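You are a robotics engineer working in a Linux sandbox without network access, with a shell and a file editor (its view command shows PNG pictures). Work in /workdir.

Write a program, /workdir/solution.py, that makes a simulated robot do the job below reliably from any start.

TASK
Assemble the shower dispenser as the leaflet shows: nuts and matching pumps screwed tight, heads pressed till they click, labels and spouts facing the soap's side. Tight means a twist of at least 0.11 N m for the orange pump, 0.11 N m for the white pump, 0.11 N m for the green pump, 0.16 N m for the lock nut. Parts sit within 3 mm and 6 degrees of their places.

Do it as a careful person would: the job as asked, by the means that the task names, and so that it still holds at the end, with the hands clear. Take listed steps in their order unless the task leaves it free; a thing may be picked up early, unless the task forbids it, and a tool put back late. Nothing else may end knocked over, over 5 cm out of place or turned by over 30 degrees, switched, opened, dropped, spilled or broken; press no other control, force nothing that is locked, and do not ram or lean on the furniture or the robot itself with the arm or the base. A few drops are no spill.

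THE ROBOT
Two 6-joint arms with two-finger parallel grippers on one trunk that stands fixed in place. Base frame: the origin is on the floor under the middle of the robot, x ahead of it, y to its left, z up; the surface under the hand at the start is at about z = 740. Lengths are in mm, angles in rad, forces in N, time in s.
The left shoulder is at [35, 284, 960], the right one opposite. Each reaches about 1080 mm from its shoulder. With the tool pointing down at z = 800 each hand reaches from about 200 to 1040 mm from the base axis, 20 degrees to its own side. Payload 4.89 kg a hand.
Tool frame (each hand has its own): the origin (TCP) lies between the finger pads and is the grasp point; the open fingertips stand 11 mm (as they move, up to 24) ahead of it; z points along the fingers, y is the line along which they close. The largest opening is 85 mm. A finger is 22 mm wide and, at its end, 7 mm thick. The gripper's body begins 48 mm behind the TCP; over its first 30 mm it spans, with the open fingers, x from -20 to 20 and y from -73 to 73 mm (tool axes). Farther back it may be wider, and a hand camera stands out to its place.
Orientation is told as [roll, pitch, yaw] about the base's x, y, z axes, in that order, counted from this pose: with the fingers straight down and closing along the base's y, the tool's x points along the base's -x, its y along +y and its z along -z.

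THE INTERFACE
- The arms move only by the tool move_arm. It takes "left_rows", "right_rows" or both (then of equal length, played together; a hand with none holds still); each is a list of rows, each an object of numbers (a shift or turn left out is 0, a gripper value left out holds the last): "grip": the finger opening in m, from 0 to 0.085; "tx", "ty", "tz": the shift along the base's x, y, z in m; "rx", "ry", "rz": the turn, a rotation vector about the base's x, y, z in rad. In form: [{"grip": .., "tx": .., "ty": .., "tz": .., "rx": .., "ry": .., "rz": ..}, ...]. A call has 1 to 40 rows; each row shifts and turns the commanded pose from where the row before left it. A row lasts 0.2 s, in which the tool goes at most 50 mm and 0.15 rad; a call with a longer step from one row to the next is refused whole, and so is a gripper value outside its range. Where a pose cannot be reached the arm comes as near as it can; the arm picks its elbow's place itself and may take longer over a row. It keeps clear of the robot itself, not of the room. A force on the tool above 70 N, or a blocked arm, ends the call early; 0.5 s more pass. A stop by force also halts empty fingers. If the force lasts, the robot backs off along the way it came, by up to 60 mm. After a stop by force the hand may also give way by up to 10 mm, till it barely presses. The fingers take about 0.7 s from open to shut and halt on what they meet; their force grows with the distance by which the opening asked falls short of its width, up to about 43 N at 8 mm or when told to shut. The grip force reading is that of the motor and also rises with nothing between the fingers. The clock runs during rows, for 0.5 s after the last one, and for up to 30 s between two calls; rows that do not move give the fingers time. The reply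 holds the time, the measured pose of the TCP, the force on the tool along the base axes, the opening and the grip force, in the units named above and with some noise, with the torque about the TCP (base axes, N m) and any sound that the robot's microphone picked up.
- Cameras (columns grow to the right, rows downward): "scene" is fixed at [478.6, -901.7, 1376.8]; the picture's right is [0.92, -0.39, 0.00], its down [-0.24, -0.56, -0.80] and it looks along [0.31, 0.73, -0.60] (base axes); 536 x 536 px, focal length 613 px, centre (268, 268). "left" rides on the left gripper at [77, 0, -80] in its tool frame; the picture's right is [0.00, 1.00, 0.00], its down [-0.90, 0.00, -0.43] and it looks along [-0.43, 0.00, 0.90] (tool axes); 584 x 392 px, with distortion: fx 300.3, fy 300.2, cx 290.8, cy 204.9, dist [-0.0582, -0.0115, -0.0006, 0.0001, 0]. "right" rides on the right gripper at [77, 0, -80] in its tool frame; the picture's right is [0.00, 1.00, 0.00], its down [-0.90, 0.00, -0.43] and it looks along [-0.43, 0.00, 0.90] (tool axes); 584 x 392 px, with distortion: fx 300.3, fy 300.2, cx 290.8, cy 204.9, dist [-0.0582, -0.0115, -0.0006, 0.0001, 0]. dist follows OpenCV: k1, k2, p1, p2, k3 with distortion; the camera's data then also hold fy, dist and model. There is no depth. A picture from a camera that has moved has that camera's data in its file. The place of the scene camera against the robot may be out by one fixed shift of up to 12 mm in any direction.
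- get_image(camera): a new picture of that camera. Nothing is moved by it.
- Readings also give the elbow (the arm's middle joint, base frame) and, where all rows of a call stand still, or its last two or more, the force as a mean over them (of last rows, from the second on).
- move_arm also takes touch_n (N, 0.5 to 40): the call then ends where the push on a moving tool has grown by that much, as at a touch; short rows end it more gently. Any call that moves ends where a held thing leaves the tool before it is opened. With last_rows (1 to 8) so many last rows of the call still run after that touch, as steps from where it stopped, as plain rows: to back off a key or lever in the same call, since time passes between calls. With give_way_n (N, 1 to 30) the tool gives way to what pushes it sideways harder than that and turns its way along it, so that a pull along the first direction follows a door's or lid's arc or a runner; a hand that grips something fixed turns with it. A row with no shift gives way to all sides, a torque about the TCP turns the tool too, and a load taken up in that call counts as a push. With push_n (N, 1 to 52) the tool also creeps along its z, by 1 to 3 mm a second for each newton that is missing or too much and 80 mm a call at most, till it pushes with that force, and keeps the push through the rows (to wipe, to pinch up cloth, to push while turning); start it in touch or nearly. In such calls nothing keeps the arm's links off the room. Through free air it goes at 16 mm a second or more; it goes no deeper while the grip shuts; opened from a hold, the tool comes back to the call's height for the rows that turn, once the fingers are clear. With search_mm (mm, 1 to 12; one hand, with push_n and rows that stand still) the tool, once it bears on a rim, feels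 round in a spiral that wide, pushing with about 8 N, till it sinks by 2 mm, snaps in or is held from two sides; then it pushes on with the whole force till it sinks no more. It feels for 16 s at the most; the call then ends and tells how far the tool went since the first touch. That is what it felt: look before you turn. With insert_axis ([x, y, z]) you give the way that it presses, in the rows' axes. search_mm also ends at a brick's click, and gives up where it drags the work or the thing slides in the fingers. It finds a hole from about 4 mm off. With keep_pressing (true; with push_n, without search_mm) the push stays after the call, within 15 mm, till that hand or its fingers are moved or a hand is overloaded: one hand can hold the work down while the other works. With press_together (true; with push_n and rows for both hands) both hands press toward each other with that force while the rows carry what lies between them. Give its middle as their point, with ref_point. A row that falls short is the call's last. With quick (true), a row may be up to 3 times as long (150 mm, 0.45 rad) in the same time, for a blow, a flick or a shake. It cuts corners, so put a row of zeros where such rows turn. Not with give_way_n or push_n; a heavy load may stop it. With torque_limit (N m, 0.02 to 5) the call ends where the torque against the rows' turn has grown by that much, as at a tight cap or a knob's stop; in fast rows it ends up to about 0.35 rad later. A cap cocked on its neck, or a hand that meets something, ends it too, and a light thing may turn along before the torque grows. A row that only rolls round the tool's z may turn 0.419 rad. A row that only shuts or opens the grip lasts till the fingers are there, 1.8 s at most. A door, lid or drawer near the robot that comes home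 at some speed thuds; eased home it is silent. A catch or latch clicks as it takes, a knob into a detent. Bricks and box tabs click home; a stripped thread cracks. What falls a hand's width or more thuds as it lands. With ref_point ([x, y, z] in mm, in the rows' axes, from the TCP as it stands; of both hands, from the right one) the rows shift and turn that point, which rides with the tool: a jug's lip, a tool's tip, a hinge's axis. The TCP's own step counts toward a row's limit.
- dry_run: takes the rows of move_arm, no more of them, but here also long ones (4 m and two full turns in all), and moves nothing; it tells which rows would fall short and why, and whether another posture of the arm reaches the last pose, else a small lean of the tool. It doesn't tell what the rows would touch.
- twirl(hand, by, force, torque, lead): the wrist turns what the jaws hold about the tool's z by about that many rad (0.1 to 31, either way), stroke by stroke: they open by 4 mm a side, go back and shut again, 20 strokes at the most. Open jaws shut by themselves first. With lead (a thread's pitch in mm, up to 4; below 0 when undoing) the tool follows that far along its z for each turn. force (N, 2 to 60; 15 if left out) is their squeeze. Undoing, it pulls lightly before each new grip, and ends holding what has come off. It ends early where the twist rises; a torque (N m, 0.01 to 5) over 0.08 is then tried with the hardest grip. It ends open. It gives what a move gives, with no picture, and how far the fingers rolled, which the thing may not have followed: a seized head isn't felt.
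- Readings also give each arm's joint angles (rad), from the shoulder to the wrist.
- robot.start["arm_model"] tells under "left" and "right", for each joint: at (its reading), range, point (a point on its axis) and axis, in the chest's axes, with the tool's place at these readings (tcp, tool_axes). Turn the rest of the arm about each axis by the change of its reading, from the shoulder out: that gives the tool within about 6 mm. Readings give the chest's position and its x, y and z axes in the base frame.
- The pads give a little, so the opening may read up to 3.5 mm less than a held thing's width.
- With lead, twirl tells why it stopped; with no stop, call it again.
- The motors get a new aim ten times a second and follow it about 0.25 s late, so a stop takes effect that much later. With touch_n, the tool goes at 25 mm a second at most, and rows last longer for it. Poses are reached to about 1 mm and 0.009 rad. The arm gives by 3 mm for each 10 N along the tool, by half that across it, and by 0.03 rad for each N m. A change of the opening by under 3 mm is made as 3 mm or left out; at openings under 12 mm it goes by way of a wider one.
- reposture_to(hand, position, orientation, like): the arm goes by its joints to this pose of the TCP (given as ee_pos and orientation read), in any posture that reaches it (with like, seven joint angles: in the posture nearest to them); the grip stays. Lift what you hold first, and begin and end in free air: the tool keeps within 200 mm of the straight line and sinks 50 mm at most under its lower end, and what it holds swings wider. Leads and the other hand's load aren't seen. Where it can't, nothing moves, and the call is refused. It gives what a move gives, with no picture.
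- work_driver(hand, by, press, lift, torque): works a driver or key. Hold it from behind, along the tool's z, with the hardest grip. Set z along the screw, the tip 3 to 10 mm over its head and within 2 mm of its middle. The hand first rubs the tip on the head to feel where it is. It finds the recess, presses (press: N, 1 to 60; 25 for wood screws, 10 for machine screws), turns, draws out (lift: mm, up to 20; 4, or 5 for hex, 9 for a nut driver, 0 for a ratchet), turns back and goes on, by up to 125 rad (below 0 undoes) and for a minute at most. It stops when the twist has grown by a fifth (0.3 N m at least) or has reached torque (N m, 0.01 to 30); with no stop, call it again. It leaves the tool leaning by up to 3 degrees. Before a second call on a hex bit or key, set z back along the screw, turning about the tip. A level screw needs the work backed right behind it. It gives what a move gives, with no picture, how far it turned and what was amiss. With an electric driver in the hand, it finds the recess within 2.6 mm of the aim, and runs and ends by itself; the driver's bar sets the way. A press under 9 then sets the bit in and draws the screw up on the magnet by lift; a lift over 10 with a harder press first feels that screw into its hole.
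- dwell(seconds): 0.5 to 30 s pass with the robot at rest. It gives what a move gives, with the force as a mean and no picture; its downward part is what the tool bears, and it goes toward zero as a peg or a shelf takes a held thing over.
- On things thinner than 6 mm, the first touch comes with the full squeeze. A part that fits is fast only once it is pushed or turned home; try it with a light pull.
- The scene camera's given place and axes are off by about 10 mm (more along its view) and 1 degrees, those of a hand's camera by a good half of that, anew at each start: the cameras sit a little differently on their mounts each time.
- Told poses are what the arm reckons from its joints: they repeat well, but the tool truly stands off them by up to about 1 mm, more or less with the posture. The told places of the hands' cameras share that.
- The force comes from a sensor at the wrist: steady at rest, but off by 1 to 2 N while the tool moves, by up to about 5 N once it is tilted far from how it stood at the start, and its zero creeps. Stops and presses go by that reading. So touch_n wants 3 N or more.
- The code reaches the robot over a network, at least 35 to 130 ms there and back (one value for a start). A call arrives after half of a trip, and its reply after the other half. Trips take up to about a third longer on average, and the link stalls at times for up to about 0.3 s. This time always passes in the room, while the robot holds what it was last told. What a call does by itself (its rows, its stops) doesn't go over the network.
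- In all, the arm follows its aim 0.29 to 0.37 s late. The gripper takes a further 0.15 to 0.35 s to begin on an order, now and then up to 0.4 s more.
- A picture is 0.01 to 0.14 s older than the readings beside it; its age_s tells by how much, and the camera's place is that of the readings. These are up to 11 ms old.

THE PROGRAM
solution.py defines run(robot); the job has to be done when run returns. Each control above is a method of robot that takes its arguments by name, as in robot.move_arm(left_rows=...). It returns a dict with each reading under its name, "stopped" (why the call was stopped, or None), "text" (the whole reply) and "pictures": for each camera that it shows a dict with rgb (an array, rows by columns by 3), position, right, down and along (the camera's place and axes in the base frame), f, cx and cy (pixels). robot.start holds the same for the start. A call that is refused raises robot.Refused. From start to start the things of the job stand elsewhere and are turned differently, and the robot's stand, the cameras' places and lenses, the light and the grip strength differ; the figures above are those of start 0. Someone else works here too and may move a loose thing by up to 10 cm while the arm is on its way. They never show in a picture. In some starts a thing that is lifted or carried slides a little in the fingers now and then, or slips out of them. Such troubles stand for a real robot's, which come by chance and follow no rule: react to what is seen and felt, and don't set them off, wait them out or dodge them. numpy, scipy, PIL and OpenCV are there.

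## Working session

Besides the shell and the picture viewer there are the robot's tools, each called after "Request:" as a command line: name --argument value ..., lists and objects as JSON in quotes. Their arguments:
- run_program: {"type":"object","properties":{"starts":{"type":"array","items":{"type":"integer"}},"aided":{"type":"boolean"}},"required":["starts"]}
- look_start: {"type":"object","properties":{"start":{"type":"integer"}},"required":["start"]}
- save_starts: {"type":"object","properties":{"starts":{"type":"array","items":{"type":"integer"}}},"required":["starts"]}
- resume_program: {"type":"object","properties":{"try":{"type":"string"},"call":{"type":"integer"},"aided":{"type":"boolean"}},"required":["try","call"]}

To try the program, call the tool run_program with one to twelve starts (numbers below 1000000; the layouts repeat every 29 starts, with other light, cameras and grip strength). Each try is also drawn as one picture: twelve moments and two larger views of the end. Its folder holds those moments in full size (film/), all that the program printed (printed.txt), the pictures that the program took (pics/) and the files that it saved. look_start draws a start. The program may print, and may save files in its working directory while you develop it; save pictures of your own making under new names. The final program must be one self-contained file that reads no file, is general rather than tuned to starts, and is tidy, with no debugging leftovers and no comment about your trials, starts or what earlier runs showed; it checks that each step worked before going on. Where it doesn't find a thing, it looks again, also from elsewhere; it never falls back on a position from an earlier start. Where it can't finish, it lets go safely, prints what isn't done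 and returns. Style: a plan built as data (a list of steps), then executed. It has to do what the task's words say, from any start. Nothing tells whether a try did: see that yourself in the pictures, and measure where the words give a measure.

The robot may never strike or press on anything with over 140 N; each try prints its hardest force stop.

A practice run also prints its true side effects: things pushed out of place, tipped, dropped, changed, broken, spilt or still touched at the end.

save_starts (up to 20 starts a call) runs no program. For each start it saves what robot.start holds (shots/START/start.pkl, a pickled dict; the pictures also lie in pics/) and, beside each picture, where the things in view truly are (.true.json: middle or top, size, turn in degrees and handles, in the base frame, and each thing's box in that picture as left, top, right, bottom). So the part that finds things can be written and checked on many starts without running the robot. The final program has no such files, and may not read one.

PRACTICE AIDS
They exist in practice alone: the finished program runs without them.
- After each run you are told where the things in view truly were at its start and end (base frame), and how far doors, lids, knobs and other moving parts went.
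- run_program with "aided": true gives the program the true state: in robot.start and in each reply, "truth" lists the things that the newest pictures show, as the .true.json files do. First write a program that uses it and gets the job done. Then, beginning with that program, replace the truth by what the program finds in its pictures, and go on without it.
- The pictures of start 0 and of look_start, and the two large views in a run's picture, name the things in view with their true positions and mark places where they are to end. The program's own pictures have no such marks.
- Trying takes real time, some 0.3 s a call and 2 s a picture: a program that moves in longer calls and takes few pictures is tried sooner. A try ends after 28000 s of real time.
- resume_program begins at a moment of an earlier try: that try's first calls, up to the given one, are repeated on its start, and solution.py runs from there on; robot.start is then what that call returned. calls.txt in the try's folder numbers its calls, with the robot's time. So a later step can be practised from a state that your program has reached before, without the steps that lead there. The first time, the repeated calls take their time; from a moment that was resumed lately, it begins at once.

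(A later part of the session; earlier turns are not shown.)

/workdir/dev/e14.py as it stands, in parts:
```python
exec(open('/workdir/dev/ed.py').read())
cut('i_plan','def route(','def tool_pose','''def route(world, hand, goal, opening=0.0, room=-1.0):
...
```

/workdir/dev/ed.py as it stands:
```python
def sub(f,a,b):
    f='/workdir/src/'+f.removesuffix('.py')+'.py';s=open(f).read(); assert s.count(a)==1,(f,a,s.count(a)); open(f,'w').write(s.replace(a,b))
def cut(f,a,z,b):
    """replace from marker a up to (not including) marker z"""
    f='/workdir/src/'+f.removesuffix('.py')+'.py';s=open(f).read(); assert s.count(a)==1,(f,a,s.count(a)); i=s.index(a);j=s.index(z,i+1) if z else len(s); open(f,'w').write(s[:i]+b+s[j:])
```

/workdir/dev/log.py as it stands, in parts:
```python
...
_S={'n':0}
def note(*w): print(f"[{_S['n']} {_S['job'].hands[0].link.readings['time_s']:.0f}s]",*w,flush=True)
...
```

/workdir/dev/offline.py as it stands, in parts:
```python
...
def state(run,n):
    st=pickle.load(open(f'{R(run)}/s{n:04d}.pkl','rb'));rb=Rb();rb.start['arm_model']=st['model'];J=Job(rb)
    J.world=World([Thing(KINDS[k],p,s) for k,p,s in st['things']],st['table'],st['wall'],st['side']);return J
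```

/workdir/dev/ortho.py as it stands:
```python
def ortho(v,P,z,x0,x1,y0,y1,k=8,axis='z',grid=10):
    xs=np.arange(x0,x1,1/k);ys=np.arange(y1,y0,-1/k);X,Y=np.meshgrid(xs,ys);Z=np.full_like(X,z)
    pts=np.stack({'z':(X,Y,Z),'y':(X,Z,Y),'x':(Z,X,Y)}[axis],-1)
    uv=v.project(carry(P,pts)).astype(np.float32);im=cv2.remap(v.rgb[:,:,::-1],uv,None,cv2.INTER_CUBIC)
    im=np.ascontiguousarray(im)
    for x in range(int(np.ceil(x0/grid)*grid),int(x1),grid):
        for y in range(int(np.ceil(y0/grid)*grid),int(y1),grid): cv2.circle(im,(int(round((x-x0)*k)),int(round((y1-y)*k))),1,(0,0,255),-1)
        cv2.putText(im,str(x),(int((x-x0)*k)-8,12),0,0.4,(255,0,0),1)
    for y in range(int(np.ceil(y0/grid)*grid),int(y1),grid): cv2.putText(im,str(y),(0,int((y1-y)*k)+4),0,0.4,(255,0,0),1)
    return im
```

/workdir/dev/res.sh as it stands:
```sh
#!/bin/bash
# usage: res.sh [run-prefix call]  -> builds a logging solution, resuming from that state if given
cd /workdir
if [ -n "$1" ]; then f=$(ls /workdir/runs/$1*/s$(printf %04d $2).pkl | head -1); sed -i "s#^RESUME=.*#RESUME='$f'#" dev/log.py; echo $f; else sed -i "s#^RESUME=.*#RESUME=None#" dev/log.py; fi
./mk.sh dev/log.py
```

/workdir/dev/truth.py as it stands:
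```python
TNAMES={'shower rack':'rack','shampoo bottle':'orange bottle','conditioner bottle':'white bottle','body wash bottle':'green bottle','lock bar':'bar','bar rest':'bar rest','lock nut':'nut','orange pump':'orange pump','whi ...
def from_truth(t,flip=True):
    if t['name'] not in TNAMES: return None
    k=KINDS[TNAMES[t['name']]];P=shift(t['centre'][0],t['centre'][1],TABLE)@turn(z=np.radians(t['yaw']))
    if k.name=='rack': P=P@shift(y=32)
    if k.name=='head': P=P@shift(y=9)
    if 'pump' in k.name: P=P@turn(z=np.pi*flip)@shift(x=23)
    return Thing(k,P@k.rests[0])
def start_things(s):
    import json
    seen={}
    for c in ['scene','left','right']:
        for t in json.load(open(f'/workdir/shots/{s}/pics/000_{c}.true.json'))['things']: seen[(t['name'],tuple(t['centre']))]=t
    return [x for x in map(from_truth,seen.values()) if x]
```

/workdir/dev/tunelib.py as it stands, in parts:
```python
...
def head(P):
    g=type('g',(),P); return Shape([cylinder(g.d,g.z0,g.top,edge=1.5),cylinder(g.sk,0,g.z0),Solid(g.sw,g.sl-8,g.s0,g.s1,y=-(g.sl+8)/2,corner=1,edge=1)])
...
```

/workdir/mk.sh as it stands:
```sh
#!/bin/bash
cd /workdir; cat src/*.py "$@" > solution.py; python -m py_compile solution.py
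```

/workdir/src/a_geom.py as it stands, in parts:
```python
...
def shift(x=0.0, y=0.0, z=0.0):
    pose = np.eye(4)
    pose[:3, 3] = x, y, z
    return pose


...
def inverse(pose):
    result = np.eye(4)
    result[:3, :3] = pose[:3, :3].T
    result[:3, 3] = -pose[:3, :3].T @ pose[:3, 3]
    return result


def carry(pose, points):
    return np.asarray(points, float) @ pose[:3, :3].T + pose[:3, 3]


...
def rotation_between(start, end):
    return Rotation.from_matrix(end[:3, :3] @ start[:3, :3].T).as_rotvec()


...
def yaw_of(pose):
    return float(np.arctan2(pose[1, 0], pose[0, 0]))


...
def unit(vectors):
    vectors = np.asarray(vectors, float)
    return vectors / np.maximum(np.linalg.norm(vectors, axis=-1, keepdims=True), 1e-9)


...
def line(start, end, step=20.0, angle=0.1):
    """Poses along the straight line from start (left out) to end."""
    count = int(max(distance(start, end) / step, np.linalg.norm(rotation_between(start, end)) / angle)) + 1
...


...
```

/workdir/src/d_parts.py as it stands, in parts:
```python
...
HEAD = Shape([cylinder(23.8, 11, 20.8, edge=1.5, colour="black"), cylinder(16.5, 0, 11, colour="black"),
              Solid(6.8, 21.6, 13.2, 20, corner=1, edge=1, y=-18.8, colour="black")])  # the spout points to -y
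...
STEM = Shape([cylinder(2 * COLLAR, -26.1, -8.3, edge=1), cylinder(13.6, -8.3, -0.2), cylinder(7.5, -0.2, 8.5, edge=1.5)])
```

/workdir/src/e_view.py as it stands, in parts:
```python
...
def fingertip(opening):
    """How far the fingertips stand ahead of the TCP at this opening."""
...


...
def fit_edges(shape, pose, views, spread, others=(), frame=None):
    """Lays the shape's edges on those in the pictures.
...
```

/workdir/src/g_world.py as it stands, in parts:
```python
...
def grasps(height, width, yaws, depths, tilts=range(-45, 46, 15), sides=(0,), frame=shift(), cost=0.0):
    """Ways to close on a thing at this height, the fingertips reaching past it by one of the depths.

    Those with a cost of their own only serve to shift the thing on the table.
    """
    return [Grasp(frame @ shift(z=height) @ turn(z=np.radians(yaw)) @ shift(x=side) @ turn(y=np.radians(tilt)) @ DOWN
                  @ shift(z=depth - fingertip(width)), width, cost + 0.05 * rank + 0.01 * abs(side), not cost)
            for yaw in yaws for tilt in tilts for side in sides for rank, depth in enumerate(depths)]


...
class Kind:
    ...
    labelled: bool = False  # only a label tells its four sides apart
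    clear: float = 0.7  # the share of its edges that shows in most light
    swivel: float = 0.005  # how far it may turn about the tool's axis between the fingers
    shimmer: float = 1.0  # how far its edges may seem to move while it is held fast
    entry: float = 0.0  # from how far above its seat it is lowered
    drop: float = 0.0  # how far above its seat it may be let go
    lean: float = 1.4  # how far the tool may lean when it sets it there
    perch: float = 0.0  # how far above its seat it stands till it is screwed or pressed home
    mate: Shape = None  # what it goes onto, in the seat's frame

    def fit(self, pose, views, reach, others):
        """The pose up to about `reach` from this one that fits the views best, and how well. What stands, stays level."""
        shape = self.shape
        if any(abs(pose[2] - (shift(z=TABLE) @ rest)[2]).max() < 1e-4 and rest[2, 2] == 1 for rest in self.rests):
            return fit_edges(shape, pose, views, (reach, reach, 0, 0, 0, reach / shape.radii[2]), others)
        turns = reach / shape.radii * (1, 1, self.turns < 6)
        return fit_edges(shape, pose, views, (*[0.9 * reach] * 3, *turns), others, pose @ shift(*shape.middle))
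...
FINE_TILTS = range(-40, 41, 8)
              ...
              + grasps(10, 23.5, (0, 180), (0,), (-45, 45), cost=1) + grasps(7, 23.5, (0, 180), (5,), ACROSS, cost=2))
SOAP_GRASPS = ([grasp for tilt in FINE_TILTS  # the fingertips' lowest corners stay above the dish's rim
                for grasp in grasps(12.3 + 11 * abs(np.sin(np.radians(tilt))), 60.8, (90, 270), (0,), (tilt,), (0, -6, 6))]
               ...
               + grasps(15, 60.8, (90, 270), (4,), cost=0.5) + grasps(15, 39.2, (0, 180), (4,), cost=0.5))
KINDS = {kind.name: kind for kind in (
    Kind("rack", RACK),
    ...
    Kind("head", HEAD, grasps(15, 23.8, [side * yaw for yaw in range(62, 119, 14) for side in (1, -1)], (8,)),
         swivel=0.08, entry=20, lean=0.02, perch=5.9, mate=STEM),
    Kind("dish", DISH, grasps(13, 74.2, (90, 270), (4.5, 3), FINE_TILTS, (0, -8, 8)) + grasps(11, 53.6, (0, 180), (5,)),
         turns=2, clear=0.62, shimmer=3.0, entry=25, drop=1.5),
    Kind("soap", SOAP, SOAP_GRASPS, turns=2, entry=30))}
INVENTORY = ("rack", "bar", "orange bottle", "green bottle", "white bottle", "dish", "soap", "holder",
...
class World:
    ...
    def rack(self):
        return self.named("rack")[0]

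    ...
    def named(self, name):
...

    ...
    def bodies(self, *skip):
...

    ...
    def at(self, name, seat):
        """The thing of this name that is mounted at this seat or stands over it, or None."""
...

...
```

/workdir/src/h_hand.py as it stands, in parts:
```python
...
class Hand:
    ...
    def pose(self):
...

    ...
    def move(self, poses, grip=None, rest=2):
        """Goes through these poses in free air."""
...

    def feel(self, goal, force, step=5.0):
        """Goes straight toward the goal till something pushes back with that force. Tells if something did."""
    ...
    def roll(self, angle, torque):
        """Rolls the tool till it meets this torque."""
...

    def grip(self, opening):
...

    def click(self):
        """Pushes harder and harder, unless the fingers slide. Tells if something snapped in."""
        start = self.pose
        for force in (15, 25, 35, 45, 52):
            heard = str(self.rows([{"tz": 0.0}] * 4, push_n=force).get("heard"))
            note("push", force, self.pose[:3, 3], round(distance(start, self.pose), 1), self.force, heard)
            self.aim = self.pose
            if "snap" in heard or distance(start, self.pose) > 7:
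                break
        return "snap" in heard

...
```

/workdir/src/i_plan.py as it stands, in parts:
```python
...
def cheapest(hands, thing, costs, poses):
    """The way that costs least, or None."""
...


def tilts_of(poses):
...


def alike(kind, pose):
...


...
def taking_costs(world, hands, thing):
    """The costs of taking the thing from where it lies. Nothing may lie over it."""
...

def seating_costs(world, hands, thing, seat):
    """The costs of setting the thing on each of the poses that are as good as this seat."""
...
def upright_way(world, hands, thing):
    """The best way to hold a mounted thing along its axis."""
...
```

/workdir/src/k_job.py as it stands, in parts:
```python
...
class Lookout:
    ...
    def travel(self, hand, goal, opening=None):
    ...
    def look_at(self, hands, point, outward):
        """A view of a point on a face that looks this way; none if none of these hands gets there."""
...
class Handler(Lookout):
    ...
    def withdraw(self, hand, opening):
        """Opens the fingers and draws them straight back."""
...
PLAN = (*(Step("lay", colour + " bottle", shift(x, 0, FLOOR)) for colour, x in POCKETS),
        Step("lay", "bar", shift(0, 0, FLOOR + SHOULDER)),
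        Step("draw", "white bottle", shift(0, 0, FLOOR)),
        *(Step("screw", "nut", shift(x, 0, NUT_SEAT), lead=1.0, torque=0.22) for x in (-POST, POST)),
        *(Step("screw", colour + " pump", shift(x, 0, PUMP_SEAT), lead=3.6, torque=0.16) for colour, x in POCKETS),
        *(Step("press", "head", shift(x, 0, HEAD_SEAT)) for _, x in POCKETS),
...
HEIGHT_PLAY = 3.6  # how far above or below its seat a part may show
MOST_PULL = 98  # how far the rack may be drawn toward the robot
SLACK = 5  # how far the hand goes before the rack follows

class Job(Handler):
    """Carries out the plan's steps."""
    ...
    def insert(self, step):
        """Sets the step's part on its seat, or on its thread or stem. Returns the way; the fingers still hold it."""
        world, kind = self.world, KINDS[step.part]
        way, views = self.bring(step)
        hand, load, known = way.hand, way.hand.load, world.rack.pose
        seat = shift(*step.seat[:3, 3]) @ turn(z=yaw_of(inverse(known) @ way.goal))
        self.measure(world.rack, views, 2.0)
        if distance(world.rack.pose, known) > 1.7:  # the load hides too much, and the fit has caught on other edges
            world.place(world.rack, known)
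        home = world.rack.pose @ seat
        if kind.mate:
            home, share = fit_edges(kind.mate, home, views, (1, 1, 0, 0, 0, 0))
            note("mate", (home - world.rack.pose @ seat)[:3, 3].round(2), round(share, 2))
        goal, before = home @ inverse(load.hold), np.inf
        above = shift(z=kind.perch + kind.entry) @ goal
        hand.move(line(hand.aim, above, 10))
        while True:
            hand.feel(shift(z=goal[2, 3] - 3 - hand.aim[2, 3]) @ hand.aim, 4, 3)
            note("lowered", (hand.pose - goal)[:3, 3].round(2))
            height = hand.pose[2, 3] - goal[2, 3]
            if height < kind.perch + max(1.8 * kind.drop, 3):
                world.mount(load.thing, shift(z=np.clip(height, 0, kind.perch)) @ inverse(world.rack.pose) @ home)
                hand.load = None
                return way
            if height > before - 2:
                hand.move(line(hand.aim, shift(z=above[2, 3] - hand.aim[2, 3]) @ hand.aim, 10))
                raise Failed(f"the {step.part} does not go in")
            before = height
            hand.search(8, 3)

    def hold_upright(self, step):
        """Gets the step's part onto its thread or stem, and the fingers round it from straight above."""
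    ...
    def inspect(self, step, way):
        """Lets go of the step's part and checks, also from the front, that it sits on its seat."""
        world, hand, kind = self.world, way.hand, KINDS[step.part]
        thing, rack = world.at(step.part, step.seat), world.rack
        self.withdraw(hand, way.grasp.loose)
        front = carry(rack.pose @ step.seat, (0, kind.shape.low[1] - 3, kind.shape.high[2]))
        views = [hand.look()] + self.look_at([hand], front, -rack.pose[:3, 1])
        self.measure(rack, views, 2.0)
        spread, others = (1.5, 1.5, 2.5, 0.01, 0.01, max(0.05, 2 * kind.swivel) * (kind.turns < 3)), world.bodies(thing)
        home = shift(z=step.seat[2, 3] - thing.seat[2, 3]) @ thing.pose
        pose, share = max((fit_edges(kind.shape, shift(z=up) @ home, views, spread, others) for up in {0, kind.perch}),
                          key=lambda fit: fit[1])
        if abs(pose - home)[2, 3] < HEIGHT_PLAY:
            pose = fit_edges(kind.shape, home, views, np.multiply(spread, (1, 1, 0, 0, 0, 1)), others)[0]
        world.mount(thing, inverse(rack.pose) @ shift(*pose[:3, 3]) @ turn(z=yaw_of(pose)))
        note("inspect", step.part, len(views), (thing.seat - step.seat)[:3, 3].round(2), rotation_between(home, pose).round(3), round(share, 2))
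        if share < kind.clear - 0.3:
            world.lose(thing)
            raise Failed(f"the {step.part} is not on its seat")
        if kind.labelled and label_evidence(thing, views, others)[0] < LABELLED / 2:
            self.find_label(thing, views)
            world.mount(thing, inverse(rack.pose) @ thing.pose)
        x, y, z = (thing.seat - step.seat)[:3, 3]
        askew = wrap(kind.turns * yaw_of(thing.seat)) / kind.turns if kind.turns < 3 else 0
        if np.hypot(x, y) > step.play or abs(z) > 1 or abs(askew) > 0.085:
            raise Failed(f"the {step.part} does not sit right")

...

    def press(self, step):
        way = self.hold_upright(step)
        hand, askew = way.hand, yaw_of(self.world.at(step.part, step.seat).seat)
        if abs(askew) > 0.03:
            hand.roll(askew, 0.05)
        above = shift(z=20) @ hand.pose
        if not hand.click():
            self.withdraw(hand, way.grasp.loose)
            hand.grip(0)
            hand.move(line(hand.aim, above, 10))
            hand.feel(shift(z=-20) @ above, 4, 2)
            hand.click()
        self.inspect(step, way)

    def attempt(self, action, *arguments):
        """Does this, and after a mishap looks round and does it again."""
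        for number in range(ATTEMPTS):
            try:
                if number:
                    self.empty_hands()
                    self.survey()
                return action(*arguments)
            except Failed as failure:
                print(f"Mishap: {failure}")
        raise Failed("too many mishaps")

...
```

```bash
cd /workdir; export OMP_NUM_THREADS=1 OPENBLAS_NUM_THREADS=1; cat > dev/e15.py <<'E'
exec(open('/workdir/dev/ed.py').read())
sub('g_world','''    Those with a cost of their own only serve to shift the thing on the table.''','''    Those that cost 1 or more only serve to shift the thing on the table.''')
sub('g_world','0.01 * abs(side), not cost)','0.01 * abs(side), cost < 1)')
cut('g_world','SOAP_GRASPS = (','KINDS = {','''SOAP_GRASPS = ([grasp for low, cost in ((7.5, 0), (12.3, 0.9)) for tilt in FINE_TILTS  # the higher ones clear the dish's rim
                for grasp in grasps(low + 11 * abs(np.sin(np.radians(tilt))), 60.8, (90, 270), (0,), (tilt,), (0, -6, 6), cost=cost)]
               + grasps(15, 39.2, (0, 180), (7,), (-15, 0, 15), cost=0.2) + grasps(15, 39.2, (0, 180), (2,), cost=0.95)
               + grasps(15, 60.8, (90, 270), (4,), cost=1) + grasps(15, 39.2, (0, 180), (4,), cost=1))
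''')
sub('g_world','turns=2, entry=30))}','turns=2, entry=24, drop=6))}')
sub('g_world','''    mate: Shape = None''','''    rock: float = 0.01  # how far it may tip on its seat
    mate: Shape = None''')
sub('g_world','perch=5.9, mate=STEM','perch=5.9, rock=0.06, mate=STEM')
sub('k_job','max(1.8 * kind.drop, 3)','max(kind.drop + 2, 3)')
sub('k_job','''        spread, others = (1.5, 1.5, 2.5, 0.01, 0.01, max(0.05, 2 * kind.swivel) * (kind.turns < 3)), world.bodies(thing)
        home = shift(z=step.seat[2, 3] - thing.seat[2, 3]) @ thing.pose
''','''        spread = (1.5, 1.5, 2.5, kind.rock, kind.rock, max(0.05, 2 * kind.swivel) * (kind.turns < 3))
        home, others = shift(z=step.seat[2, 3] - thing.seat[2, 3]) @ thing.pose, world.bodies(thing)
''')
sub('k_job','''        if abs(pose - home)[2, 3] < HEIGHT_PLAY:
''','''        tipped = np.hypot(*pose[2, :2])
        if abs(pose - home)[2, 3] < HEIGHT_PLAY:
''')
sub('k_job','rotation_between(home, pose).round(3), round(share, 2))\n        if share < kind.clear - 0.3','rotation_between(home, pose).round(3), round(share, 2), "tipped", round(tipped, 3))\n        if share < kind.clear - 0.3')
sub('k_job','abs(askew) > 0.085:','abs(askew) > 0.085 or tipped > 0.06:')
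cut('k_job','''    def press(self, step):''','''    def attempt(''','''    def press(self, step):
        """Turns the spout to the front and presses the head home: in the fingers, and then level under their tips."""
        way = self.hold_upright(step)
        hand, askew = way.hand, yaw_of(self.world.at(step.part, step.seat).seat)
        if abs(askew) > 0.03:
            hand.roll(askew, 0.05)
        above = shift(z=20) @ hand.pose
        clicked = hand.click(PUSHES)
        self.withdraw(hand, way.grasp.loose)
        hand.grip(0)
        hand.move(line(hand.aim, above, 10))
        hand.feel(shift(z=-20) @ above, 4, 2)
        hand.click(PUSHES[:3] if clicked else PUSHES)
        self.inspect(step, way)

''')
sub('k_job','''SLACK = 5 ''','''PUSHES = (15, 25, 35, 45, 52)  # the forces that are tried on a head
SLACK = 5 ''')
sub('h_hand','def click(self):','def click(self, forces):')
sub('h_hand','for force in (15, 25, 35, 45, 52):','for force in forces:')
E
python dev/e15.py; cat dev/all.sh; cat dev/dry.py | head -60; cat dev/both.sh
```

```text
#!/bin/bash
# usage: all.sh script ; runs it on all survey folders, two at a time
export OMP_NUM_THREADS=1 OPENBLAS_NUM_THREADS=1; cd /workdir
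L=($(ls runs | grep -E '^0(19|20|21)_' | sort -t t -k3 -n))
python $1 ${L[@]:0:15} > /tmp/a.txt 2>&1 & python $1 ${L[@]:15} > /tmp/b.txt 2>&1; wait; cat /tmp/a.txt /tmp/b.txt
exec(open('/workdir/dev/offline.py').read())
LOG=[]
def note(*w):
    if os.environ.get('V'): print(*w)
    if w[0]=='take': LOG.append(f"{w[1].replace('orange','o').replace('white','w').replace('green','g').replace(' bottle','B').replace(' pump','P')}:{w[2][0]}")
    if w[0]=='pull' and w[1]: LOG.append(f'PULL{w[1]}')
def setpose(h,P):
    h.link.readings[h.name+'_ee_pos']=P[:3,3].copy();h.link.readings[h.name+'_orientation']=Rotation.from_matrix(P[:3,:3]@DOWN[:3,:3].T).as_euler('xyz')
def rows(self,rows,**o):
    for r in rows:
        assert np.linalg.norm([r.get(k,0) for k in('tx','ty','tz')])<0.05 and np.linalg.norm([r.get(k,0) for k in('rx','ry','rz')])<0.15,r
        if 'grip' in r: self.link.readings[self.name+'_gripper_width']=r['grip']*1000+(10 if len(rows)==1 and sys._getframe(2).f_code.co_name=='close_in' else 0)
    if not self.arm.joints(self.aim)[1][0]: LOG.append('UNREACH')
    setpose(self,self.aim);return {'stopped':None,'heard':'snap'}
Hand.rows=rows
Hand.look=lambda s:None
Load.seen=lambda s,v,g:(g,1.0)
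Lookout.measure=lambda *a:None
fit_edges=lambda s,p,*a:(p,1.0)
label_evidence=lambda *a:np.ones(4)
def twirl(self,*a):
    P=[self.aim@turn(z=t) for t in np.arange(0,6.28,0.2)];th=[t for t in job.world.placed() if t.seat is not None or t is job.world.rack]
    g=job.world.gaps(self.spheres(P,self.opening+8)[0],*th).min()
    if g<10: LOG.append(f'TWIRL{g:.0f}')
    return "torque"
Hand.twirl=twirl
_la=Lookout.look_at
def la(s,*a):
    r=_la(s,*a)
    if not r: LOG.append('NOVIEW')
    return r
Lookout.look_at=la
for r in sys.argv[1:]:
    t0=time.time();run_=R(r);n=int(run_.split('start')[-1])%29;job=Job(Rb(n));job.world=saved_world(run_);job.world.side=job.world.rack.pose[1,3]-533;LOG.clear()
    try:
        job.make_room();LOG.append('|')
        for step in PLAN: getattr(job,step.action)(step)
        for h in job.hands: job.park(h)
    except Failed as f:
        LOG.append(f'FAILED {f}')
        if os.environ.get('V'): raise
    print(n,f'{time.time()-t0:.0f}s',' '.join(LOG),flush=True)
#!/bin/bash
export OMP_NUM_THREADS=1 OPENBLAS_NUM_THREADS=1; cd /workdir
python $1 030_start31{5,6} 029_start30{0,1,2,3,4,5,6,7} > /tmp/a.txt 2>&1 &  python $1 030_start32{1,3} 029_start308 029_start31{0,1} 027_start1{75,83,89,96} > /tmp/b.txt 2>&1; wait; cat /tmp/a.txt /tmp/b.txt
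```

```bash
cd /workdir; export OMP_NUM_THREADS=1 OPENBLAS_NUM_THREADS=1; cat > dev/x33.py <<'E'
exec(open('/workdir/dev/offline.py').read())
# which soap grasp is chosen
for run in sorted(glob.glob('/workdir/runs/03[34]_*')):
    log=open(run+'/log.txt').read().splitlines()
    ns=[int(l[1:].split()[0]) for l in log if '===== lay lay the soap' in l]
    if not ns: continue
    J=state(run.split('/')[-1],ns[0]);W=J.world;s=W.named('soap')[0];goal=W.rack.pose@PLAN[-1].seat
    tk=taking_costs(W,J.hands,s);se=seating_costs(W,J.hands,s,goal);c=tk+se
    w=cheapest(J.hands,s,c,alike(s.kind,goal))
    def d(g):
        tip=[carry(g.pose,(x,0,fingertip(g.width)))[2] for x in(-11,11)]
        return f"w{g.width} low{min(tip):.1f} tilt{np.degrees(tilts_of(g.pose)):.0f} cost{g.cost:.2f}"
    deep=np.array([g.cost<0.5 for g in s.kind.grasps])
    print(run[-3:],w and (w.hand.name,d(w.grasp)),c[...,deep].min().round(2),c[...,~deep].min().round(2))
E
python dev/x33.py
```

```text
203 ('left', 'w60.8 low7.5 tilt16 cost0.00') 0.94 2.4
204 None inf inf
205 None inf inf
206 ('left', 'w60.8 low7.5 tilt24 cost0.00') 1.01 2.53
207 ('left', 'w60.8 low7.5 tilt16 cost0.00') 0.96 2.47
208 ('left', 'w60.8 low7.5 tilt16 cost0.00') 0.97 2.44
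209 None inf inf
210 None inf inf
211 ('left', 'w60.8 low7.5 tilt16 cost0.00') 0.92 2.44
212 ('left', 'w60.8 low7.5 tilt16 cost0.00') 0.87 2.45
213 ('left', 'w60.8 low7.5 tilt16 cost0.00') 1.02 2.53
214 ('left', 'w60.8 low7.5 tilt16 cost0.00') 0.84 2.42
215 ('left', 'w60.8 low7.5 tilt16 cost0.00') 0.82 2.4
216 ('left', 'w60.8 low7.5 tilt16 cost0.00') 0.82 2.4
217 ('left', 'w60.8 low7.5 tilt16 cost0.00') 0.82 2.4
218 ('right', 'w60.8 low7.5 tilt16 cost0.06') 1.06 2.51
220 ('left', 'w60.8 low7.5 tilt16 cost0.06') 1.15 2.54
221 ('right', 'w60.8 low7.5 tilt16 cost0.00') 0.82 2.4
222 ('left', 'w60.8 low7.5 tilt16 cost0.00') 0.82 2.4
224 ('left', 'w60.8 low7.5 tilt16 cost0.00') 0.92 2.51
225 ('left', 'w60.8 low7.5 tilt16 cost0.00') 0.85 2.43
226 ('right', 'w60.8 low7.5 tilt16 cost0.00') 0.83 2.41
```

```bash
cd /workdir; export OMP_NUM_THREADS=1 OPENBLAS_NUM_THREADS=1; cat > dev/headtest.py <<'E'

_lay=Job.lay
def lay(self,step):
    if step.part=='dish' and not _S.get('tested'):
        _S['tested']=1
        W=self.world;st=PLAN[-3];head=W.at('head',st.seat)
        way=upright_way(W,self.hands,head);hand=way.hand
        def tilt():
            vs=[];p=carry(W.rack.pose@st.seat,(0,0,15))
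            for out in (-W.rack.pose[:3,1],unit(W.rack.pose[:3,0]-0.3*W.rack.pose[:3,1])):
                vs+=self.look_at([hand],p,out)
            q,sh=fit_edges(HEAD,W.rack.pose@st.seat,vs,(2,2,2,.1,.1,.1),W.bodies(head));r=inverse(W.rack.pose)@q
            note('TILT',r[:3,3].round(1),np.degrees(rotation_between(np.eye(4),r)).round(1),round(sh,2),len(vs))
        tilt()
        g=W.rack.pose@st.seat@inverse(head.pose)@way.goal@way.grasp.pose
        for forces in ((15,),(15,25,35),PUSHES):
            self.travel(hand,shift(z=60)@g,0.0);hand.grip(0)
            hand.move(line(hand.aim,shift(z=26)@g,10));hand.feel(shift(z=6)@g,4,2);hand.click(forces)
            self.withdraw(hand,way.grasp.loose);tilt()
    _lay(self,step)
Job.lay=lay
E
dev/res.sh 034_start215 532; ./mk.sh dev/log.py dev/headtest.py; grep -n "^53[0-4]\b" runs/034_start215/calls.txt | cut -c1-200; head -3 runs/034_start215/calls.txt | cut -c1-200
```

```text
/workdir/runs/034_start215/s0532.pkl
530:530 1711.8 s get_image
531:531 1714.9 s move_arm
532:532 1715.0 s get_image
533:533 1721.2 s move_arm
534:534 1728.5 s move_arm
1 5.1 s move_arm
2 8.1 s move_arm
3 8.2 s get_image
```

Request:
resume_program --try "034_start215" --call 532

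```text
start 215: the program ran to its end; ended at 2001 s after 137 calls; force stops 0; side effects: none; picture: runs/035_start215/film.png
truly, at the start (base frame, mm): shower rack middle [770.0, -102.0, 803.0], turned -92.0 degrees; shampoo bottle middle [794.0, -335.0, 803.0], turned -49.0 degrees; conditioner bottle middle [690.0, -549.0, 803.0], turned 36.0 degrees; body wash bottle middle [826.0, -423.0, 803.0], turned 68.0 degrees; lock bar middle [652.0, 119.0, 754.0], turned -92.0 degrees; teal soap dish middle [884.0, 233.0, 748.0], turned -3.0 degrees; pink soap middle [785.0, 134.0, 751.0], turned -123.0 degrees; orange pump middle [874.0, -150.0, 754.0], turned 52.0 degrees; pump head middle [901.0, 140.0, 750.0], turned 91.0 degrees; white pump middle [889.0, -505.0, 754.0], turned -8.0 degrees; pump head middle [850.0, 155.0, 750.0], turned 174.0 degrees; green pump middle [659.0, -95.0, 754.0], turned -53.0 degrees; pump head middle [898.0, 53.0, 750.0], turned 29.0 degrees; lock nut middle [880.0, -275.0, 747.0], turned -156.0 degrees; lock nut middle [918.0, -456.0, 747.0], turned 123.0 degrees; pump holder middle [695.0, -395.0, 777.0], turned -90.0 degrees
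truly, at the end (base frame, mm): shower rack middle [769.0, -102.0, 803.0], turned -92.0 degrees; shampoo bottle middle [804.0, -31.0, 809.0], turned -91.0 degrees; conditioner bottle middle [802.0, -104.0, 809.0], turned -91.0 degrees; body wash bottle middle [800.0, -175.0, 809.0], turned -92.0 degrees; lock bar middle [802.0, -103.0, 849.0], turned -92.0 degrees; teal soap dish middle [736.0, -100.0, 754.0], turned -92.0 degrees; pink soap middle [735.0, -101.0, 761.0], turned 87.0 degrees; orange pump middle [804.0, -31.0, 844.0], turned -79.0 degrees; pump head middle [796.0, -31.0, 894.0], turned -92.0 degrees; white pump middle [802.0, -104.0, 844.0], turned 135.0 degrees; pump head middle [791.0, -175.0, 893.0], turned -91.0 degrees; green pump middle [800.0, -175.0, 844.0], turned 161.0 degrees; pump head middle [793.0, -104.0, 894.0], turned -93.0 degrees; lock nut middle [796.0, -229.0, 858.0], turned 90.0 degrees; lock nut middle [806.0, 23.0, 858.0], turned 57.0 degrees
[592] Mishap: the soap slipped out of the fingers
calls 669, real 348s, cpu 21s
```

```bash
cd /workdir; cut -c1-230 runs/035_start215/log.txt
```

```text
[532 1715s] ===== lay lay the dish at x = 0 mm of the rack
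[532 1715s] TILT [ 72.    0.  143.7] [0. 0. 0.] 0.0 0
[536 1723s] feel stopped in row 9 (right hand): the force on the tool changed [ 0.18 -0.05  8.96] [-1.   0.2  1.9]
[537 1725s] push 15 [ 797.7 -175.1  928.6] 1.6 [-4.5 -0.9 13. ] None
[539 1729s] TILT [ 72.    0.  143.7] [0. 0. 0.] 0.0 0
[543 1737s] feel stopped in row 10 (right hand): the force on the tool change [ 0.18 -0.25  7.86] [-1.  -0.3  1.2]
[544 1738s] push 15 [ 798.4 -175.   928. ] 0.8 [-3.7 -1.1 14.5] None
[545 1740s] push 25 [ 798.5 -174.7  927.5] 1.4 [-5.  -1.2 23.8] None
[546 1741s] push 35 [ 798.6 -174.8  927.3] 1.5 [-7.4 -2.1 35.6] None
[548 1746s] TILT [ 72.    0.  143.7] [0. 0. 0.] 0.0 0
[552 1752s] feel stopped in row 10 (right hand): the force on the tool change [-0.12  0.05  6.86] [-0.1 -0.3  0.8]
[553 1754s] push 15 [ 798.5 -174.8  927.5] 0.3 [-2.3 -0.8 14.9] None
[554 1755s] push 25 [ 798.7 -174.9  927.4] 0.4 [-2.9 -0.1 24.5] None
[555 1756s] push 35 [ 799.1 -174.8  927.3] 0.8 [-4.8 -0.4 35.6] None
[556 1758s] push 45 [ 799.2 -174.6  927.3] 1.0 [-6.1 -0.9 44.8] None
[557 1759s] push 52 [ 799.3 -174.3  926.8] 1.5 [-7.3 -0.8 51.7] None
[559 1764s] TILT [ 72.    0.  143.7] [0. 0. 0.] 0.0 0
[559 1764s] take dish left tilts 0.28 0.28 width 74.2 to [ 736. -100.  746.]
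[564 1781s] measure dish 2 [ 0.15 -0.17  0.  ] [ 0.  0. -0.] 0.69
[566 1785s] feel None [ 0.18  0.92 -0.37] [ 0.6  1.1 -1.3]
[567 1786s] gripped dish 75.1 [ 0.3  1.4 -0.5] [-0.81 -0.12  0.52]
[571 1794s]   seen dish [-0.02  0.04 -0.38] [-0. -0. -0.] 0.82 apart 0.24 
[573 1799s]   seen dish [ 0.29  0.07 -0.66] [-0.    0.01 -0.  ] 0.91 apart 0.27 
[573 1799s] measure rack 2 [ 0.2  -0.67  0.  ] [0. 0. 0.] 0.74
[575 1803s] feel stopped in row 9 (left hand): the force on the tool changed  [ 0.43 -0.64 10.2 ] [-0.2  0.8  0.7]
[575 1803s] lowered [ 0.61 -0.53  7.2 ]
[576 1806s] move_arm {'push_n': 8, 'search_mm': 3, 'insert_axis': [0, 0, -1]} -> [724.4, -99.7, 770.5] [-0.002, -0.276, -0.042] 75.1 {'stopped': 'stopped in row 3 (left hand): it sank and bears again, or is held from two sides; th
[576 1806s] search [[-1.2, 1.3, -6.6]] it sank and bears again, or is held from [-0.2  0.9  0. ]
[577 1808s] feel stopped in row 2 (left hand): the force on the tool changed  [0.  0.1 3.2] [0.4 1.1 0. ]
[577 1808s] lowered [-0.99  1.17  0.2 ]
[582 1813s] measure rack 2 [-0.64 -0.15  0.  ] [0. 0. 0.] 0.84
[582 1813s] inspect dish 2 [-1.04 -0.15  0.  ] [ 0.  0. -0.] 0.84 tipped 0.009
[582 1813s] ===== lay lay the soap at x = 0 mm of the rack
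[582 1813s] take soap left tilts 0.28 0.28 width 60.8 to [ 735. -101.  750.]
[586 1824s] measure soap 2 [ 0.17 -0.04  0.  ] [ 0.  0. -0.] 0.92
[588 1827s] feel None [ 0.94 -0.03  0.17] [0.4 0.3 0. ]
[589 1829s] gripped soap 62.0 [0.8 0.  0.5] [-0.79  0.44 -0.16]
[592 1833s] move_arm {} -> [781.6, 135.8, 910.7] [0.002, -0.281, -0.59] 50.8 {'heard': 'thud', 'stopped': 'stopped in row 10 (left hand): the held thing left the tool; the commanded pose is now the measured one'}
Mishap: the soap slipped out of the fingers
[644 1929s] verify rack [0.4 0.6 0. ] 0.83
[644 1929s] verify holder [ 0.1 -0.   0. ] 0.78
[644 1929s]   guess soap [770. 138. 740.] 0.57 0.44
[644 1929s]   guess soap [773. 138. 740.] 0.56 0.39
[644 1929s]   guess soap [771. 142. 740.] 0.51 0.39
[644 1929s]   guess soap [777. 143. 740.] 0.41 0.38
[644 1929s]   guess soap [760. 143. 740.] 0.39 0.33
[644 1929s]   guess soap [759. 129. 740.] 0.39 0.35
[644 1929s]   tumble soap [776. 131. 760.] [-0.6   0.8  -0.05] 0.84 [0.44, 0.13]
[644 1929s] found soap (array([776.4, 130.5, 760.1]), -143)
[644 1929s] take soap left tilts 0.93 0.7 width 60.8 to [ 736. -101.  750.]
[649 1956s] measure soap 2 [-0.35  0.66 -0.12] [ 0.04  0.01 -0.  ] 0.96
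[651 1960s] feel None [-0.58  0.26 -0.01] [ 0.5 -0.3  2.1]
[652 1961s] gripped soap 62.0 [0.7 0.  2.9] [-0.26  0.25 -0.61]
[657 1973s]   seen soap [-0.05  0.04 -1.2 ] [-0.  0.  0.] 0.95 apart 0.66 
[659 1979s]   seen soap [-0.25  0.01 -0.69] [ 0. -0.  0.] 0.96 apart 0.54 
[659 1979s] measure rack 2 [-0.39 -0.47  0.  ] [0. 0. 0.] 0.8
[661 1983s] feel stopped in row 9 (left hand): the force on the tool changed  [-0.33 -0.28  6.37] [-0.4  1.9  0.6]
[661 1983s] lowered [-0.18 -0.19  3.37]
[666 1989s] measure rack 2 [0.18 0.1  0.  ] [0. 0. 0.] 0.84
[666 1989s] inspect soap 2 [ 0.56 -0.1  -0.  ] [ 0.    0.   -0.01] 0.93 tipped 0.002
```

View /workdir/runs/035_start215/film.png

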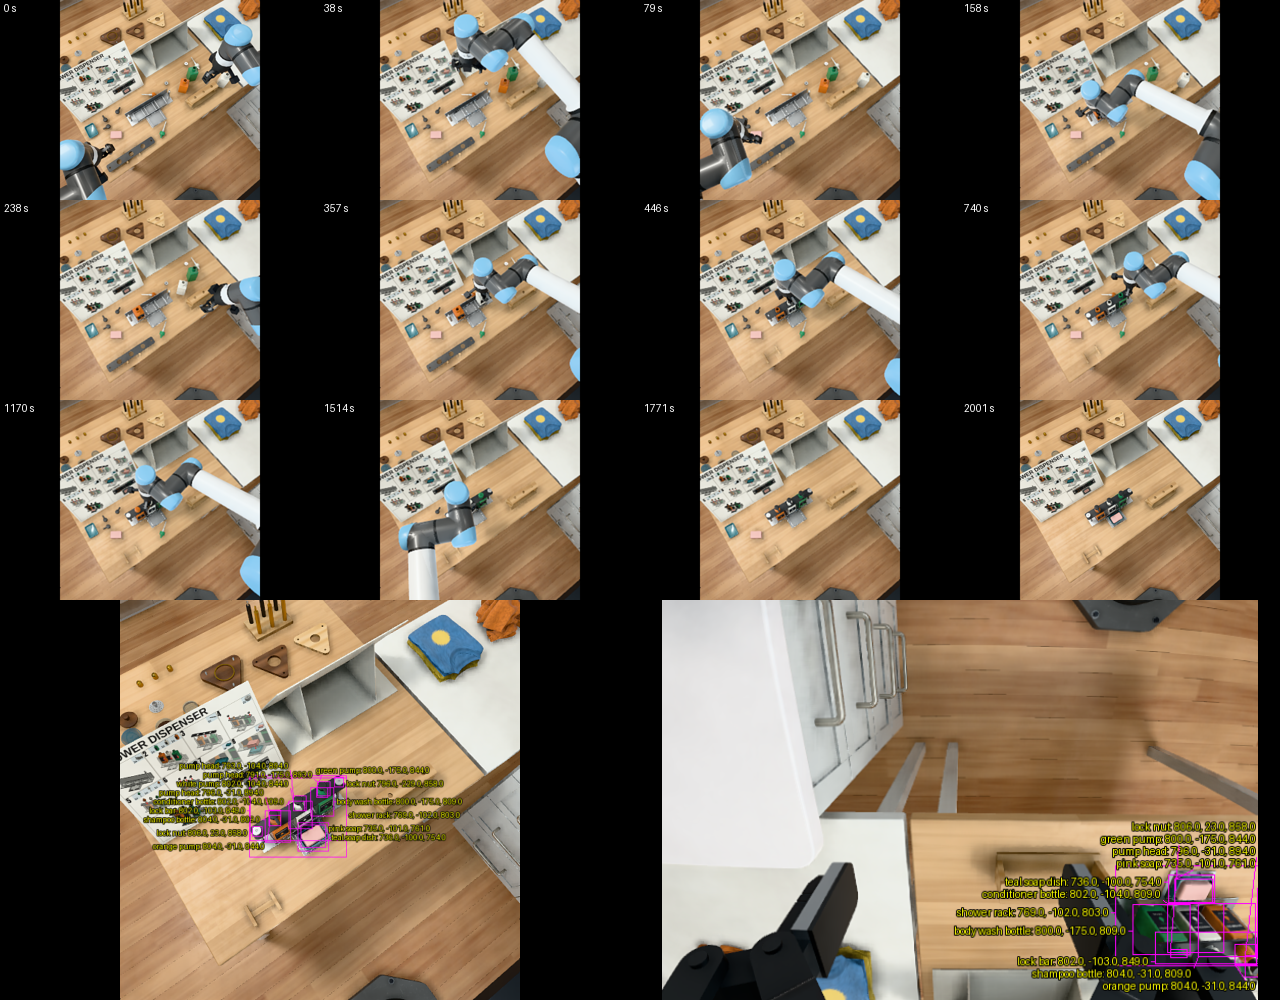

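```bash
cd /workdir; grep -n "Mishap\|=====\|take\|Giving" runs/034_start223/log.txt | cut -c1-220 | head -70; echo; grep -n "Mishap\|=====\|take\|Giving" runs/034_start219/log.txt | cut -c1-220 | head -50
```

```text
44:[50 95s] ===== make_room
45:[50 95s] ===== lay lay the orange bottle at x = -72 mm of the rack
46:[50 95s] take orange bottle right tilts 0.0 0.0 width 47.4 to [803. -20. 746.]
51:Mishap: the orange bottle slipped out of the fingers
81:[110 232s] take orange bottle right tilts 0.6 1.05 width 47.4 to [722.  15. 740.]
87:[127 295s] take orange bottle left tilts 0.0 0.0 width 47.4 to [803. -20. 746.]
98:[148 347s] ===== lay lay the white bottle at x = 0 mm of the rack
99:[148 347s] take white bottle right tilts 0.26 0.26 width 47.4 to [804. -93. 746.]
109:[167 392s] ===== lay lay the green bottle at x = 72 mm of the rack
110:[167 392s] take green bottle right tilts 0.0 0.0 width 47.4 to [ 807. -164.  746.]
120:[185 428s] ===== lay lay the bar at x = 0 mm of the rack
121:[185 428s] take bar right tilts 0.0 0.0 width 39.6 to [805. -92. 846.]
140:[209 477s] ===== draw draw the white bottle at x = 0 mm of the rack
142:[209 477s] ===== screw screw the nut at x = -126 mm of the rack
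143:[209 477s] take nut right tilts 0.0 0.0 width 23.5 to [802.  33. 851.]
161:[232 673s] ===== screw screw the nut at x = 126 mm of the rack
162:[232 673s] take white pump right tilts 0.01 0.0 width 28.4 to [682.  15. 754.]
169:[247 703s] take nut right tilts 0.02 0.0 width 23.5 to [662. -45. 752.]
171:Mishap: the nut is not where it was
199:[352 936s] take nut right tilts 0.0 0.0 width 23.5 to [ 808. -218.  851.]
217:[376 1168s] ===== screw screw the orange pump at x = -72 mm of the rack
218:[376 1168s] take orange pump right tilts 0.52 1.05 width 28.4 to [803. -20. 866.]
238:[408 1333s] ===== screw screw the white pump at x = 0 mm of the rack
239:[408 1333s] take white pump left tilts 0.52 1.05 width 28.4 to [805. -93. 866.]
243:Mishap: there is no clear path
244:Mishap: there is no clear path
245:Mishap: there is no clear path
246:Mishap: there is no clear path
247:Mishap: there is no clear path
248:Mishap: there is no clear path
249:Mishap: there is no clear path
250:Mishap: there is no clear path
251:Giving up (too many mishaps). Not done: screw the white pump at x = 0 mm of the rack; screw the green pump at x = 72 mm of the rack; press the head at x = -72 mm of the rack; press the head at x = 0 mm of the rack; p
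252:Mishap: there is no clear path
253:Mishap: the hand has no way back

44:[50 95s] ===== make_room
45:[50 95s] ===== lay lay the orange bottle at x = -72 mm of the rack
46:[50 95s] take orange bottle left tilts 0.26 0.26 width 47.4 to [806.   5. 746.]
57:[70 162s] ===== lay lay the white bottle at x = 0 mm of the rack
58:[70 162s] take white bottle right tilts 0.0 0.0 width 47.4 to [810. -67. 746.]
68:[89 209s] ===== lay lay the green bottle at x = 72 mm of the rack
69:[89 209s] take green bottle right tilts 0.0 0.0 width 47.4 to [ 814. -138.  746.]
79:[107 246s] ===== lay lay the bar at x = 0 mm of the rack
80:[107 246s] take bar right tilts 0.0 0.0 width 39.6 to [810. -66. 846.]
85:Mishap: the bar slipped out of the fingers
112:[168 360s] take bar left tilts 0.58 0.52 width 39.6 to [810. -66. 846.]
119:[185 418s] take bar left tilts 0.58 0.52 width 39.6 to [810. -66. 846.]
132:Mishap: the bar does not go in
148:[259 570s] take bar left tilts 0.59 0.52 width 39.6 to [810. -67. 846.]
151:Mishap: the fingers met something on their way round the bar
165:[317 686s] take bar left tilts 0.59 0.52 width 39.6 to [810. -66. 846.]
168:Mishap: the fingers met something on their way round the bar
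182:[375 801s] take bar left tilts 0.58 0.52 width 39.6 to [811. -67. 846.]
195:Mishap: the bar does not go in
211:[449 955s] take bar left tilts 0.59 0.52 width 39.6 to [810. -67. 846.]
214:Mishap: the fingers met something on their way round the bar
228:[507 1071s] take bar left tilts 0.59 0.52 width 39.6 to [811. -67. 846.]
231:Mishap: the fingers met something on their way round the bar
245:[565 1186s] take bar left tilts 0.58 0.52 width 39.6 to [811. -67. 846.]
258:Mishap: the bar does not go in
259:Giving up (too many mishaps). Not done: lay the bar at x = 0 mm of the rack; draw the white bottle at x = 0 mm of the rack; screw the nut at x = -126 mm of the rack; screw the nut at x = 126 mm of the rack; screw the
```

```bash
cd /workdir; time dev/all.sh dev/dry.py 2>&1 | cut -c1-260
```

```text
0 20s | oB:r wB:r gB:r bar:r nut:r nut:r oP:r wP:r wP:r gP:r head:l head:l head:r head:l head:r dish:l soap:r
1 19s | oB:r wB:r gB:r bar:r nut:l nut:r oP:r wP:r gP:r head:l head:r head:l head:r dish:l soap:r soap:l
2 22s | oB:r wB:r gB:r bar:r nut:l nut:r oP:r wP:r gP:r gP:r head:l head:l head:r head:l head:r dish:l soap:l soap:l
3 21s | oB:r wB:r gB:r bar:l nut:l nut:r oP:l wP:r wP:r gP:r gP:r head:l head:l head:l dish:l soap:l
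4 19s | oB:r wB:r gB:r bar:r nut:r wP:r nut:r oP:r wP:r gP:r gP:l head:l head:r head:l head:r dish:l soap:l
5 19s | oB:r wB:r gB:l bar:r nut:r nut:l nut:r oP:r wP:r gP:r head:l head:l head:l head:r dish:l soap:l
6 22s | oB:l wB:r gB:r bar:r nut:l nut:r oP:r oP:r wP:r wP:r gP:r head:l head:l head:l dish:l soap:l soap:l
7 29s | oB:r wB:r gB:r bar:r PULL63 head:l nut:l soap:r nut:l nut:l nut:r nut:r oP:r oP:l wP:l wP:r gP:r head:r head:l head:r head:l head:r dish:l soap:r soap:l
8 17s | oB:r wB:r gB:r bar:r nut:r nut:r oP:r wP:r wP:r gP:r head:l head:r head:l head:r dish:r soap:l
9 18s | oB:r wB:r gB:r bar:r nut:l nut:r oP:r wP:r wP:l gP:r head:l head:l head:l head:r dish:l soap:l
10 18s | oB:r wB:r gB:r bar:r nut:l nut:r nut:r oP:l wP:r gP:r head:l head:r head:l head:r head:r dish:l soap:l
11 21s | oB:r wB:r gB:r bar:r nut:l nut:r oP:r wP:r wP:l gP:r gP:l head:l head:l head:r head:r head:r dish:l soap:l
12 19s | oB:r wB:r gB:r bar:r nut:r nut:r oP:r oP:l wP:r gP:r head:l head:l head:r head:l head:r dish:l soap:l
13 25s | oB:r wB:r gB:r bar:r nut:l nut:r oP:r oP:l wP:r wP:l gP:r gP:l head:l head:l head:r head:l head:r dish:r dish:l soap:l
14 16s | oB:r wB:r gB:r bar:r nut:r nut:r oP:r wP:r wP:r gP:r head:r head:l head:r head:l head:r dish:l soap:l
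15 21s | oB:l wB:r gB:r bar:r nut:l nut:r oP:r oP:r wP:r gP:r head:r head:l head:r head:r head:r dish:l soap:r
16 20s | oB:l wB:r gB:r bar:r nut:r nut:r nut:r oP:r oP:l wP:r gP:r head:l head:l head:r head:l head:r dish:l soap:l
17 25s | oB:r wB:r gB:r NOVIEW bar:l PULL35 nut:r nut:r NOVIEW oP:r wP:r gP:r head:l head:l head:l dish:l soap:l
18 16s | oB:r wB:r gB:r bar:r nut:r nut:r oP:r oP:l wP:r gP:l head:l head:r head:r dish:l soap:r
19 15s | oB:r wB:r gB:r bar:r nut:r nut:r oP:r wP:r gP:r head:r head:r head:l head:r dish:l soap:l
20 18s | oB:r wB:r gB:r bar:r nut:r nut:r oP:r oP:l wP:r gP:r head:l head:l head:r head:r head:r dish:l soap:l
21 19s | oB:r wB:r gB:r bar:r nut:l nut:r oP:r oP:r wP:r wP:r gP:l head:l head:l head:r head:r dish:l soap:l
22 22s | oB:l wB:r gB:r bar:r nut:l nut:r nut:r oP:r oP:r wP:r wP:r gP:r gP:r head:l head:l head:l dish:l soap:l
23 24s nut:r | oB:r wB:r gB:r bar:r nut:r nut:r oP:r oP:l wP:r wP:l gP:r gP:l head:l head:l head:r head:l head:r dish:l soap:r
24 21s | oB:r wB:r gB:r bar:r nut:r nut:l nut:r nut:r oP:r wP:r gP:l gP:l head:l head:l head:l head:r dish:l soap:l
25 21s soap:r | oB:r wB:r gB:r bar:r nut:l nut:l nut:r oP:r wP:r gP:r gP:r head:l head:l head:r head:l head:r dish:l soap:l
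26 19s | oB:l wB:r gB:r bar:r nut:l nut:r oP:r wP:l gP:r gP:l head:l head:l head:l head:r dish:l soap:l soap:r
27 21s | oB:r wB:r gB:l bar:r nut:l nut:r nut:r oP:r oP:r wP:r wP:l gP:r head:l head:r head:l head:r dish:l soap:l
28 16s | oB:r wB:r gB:r bar:r nut:r nut:r oP:r wP:r gP:r head:l head:r head:l head:r dish:l soap:r
real	5m4.453s
user	9m37.591s
sys	0m1.911s
```

```bash
cd /workdir; dev/res.sh; grep -n "^RESUME" solution.py; cp -r src src_old3
```

```text
1991:RESUME=None
```

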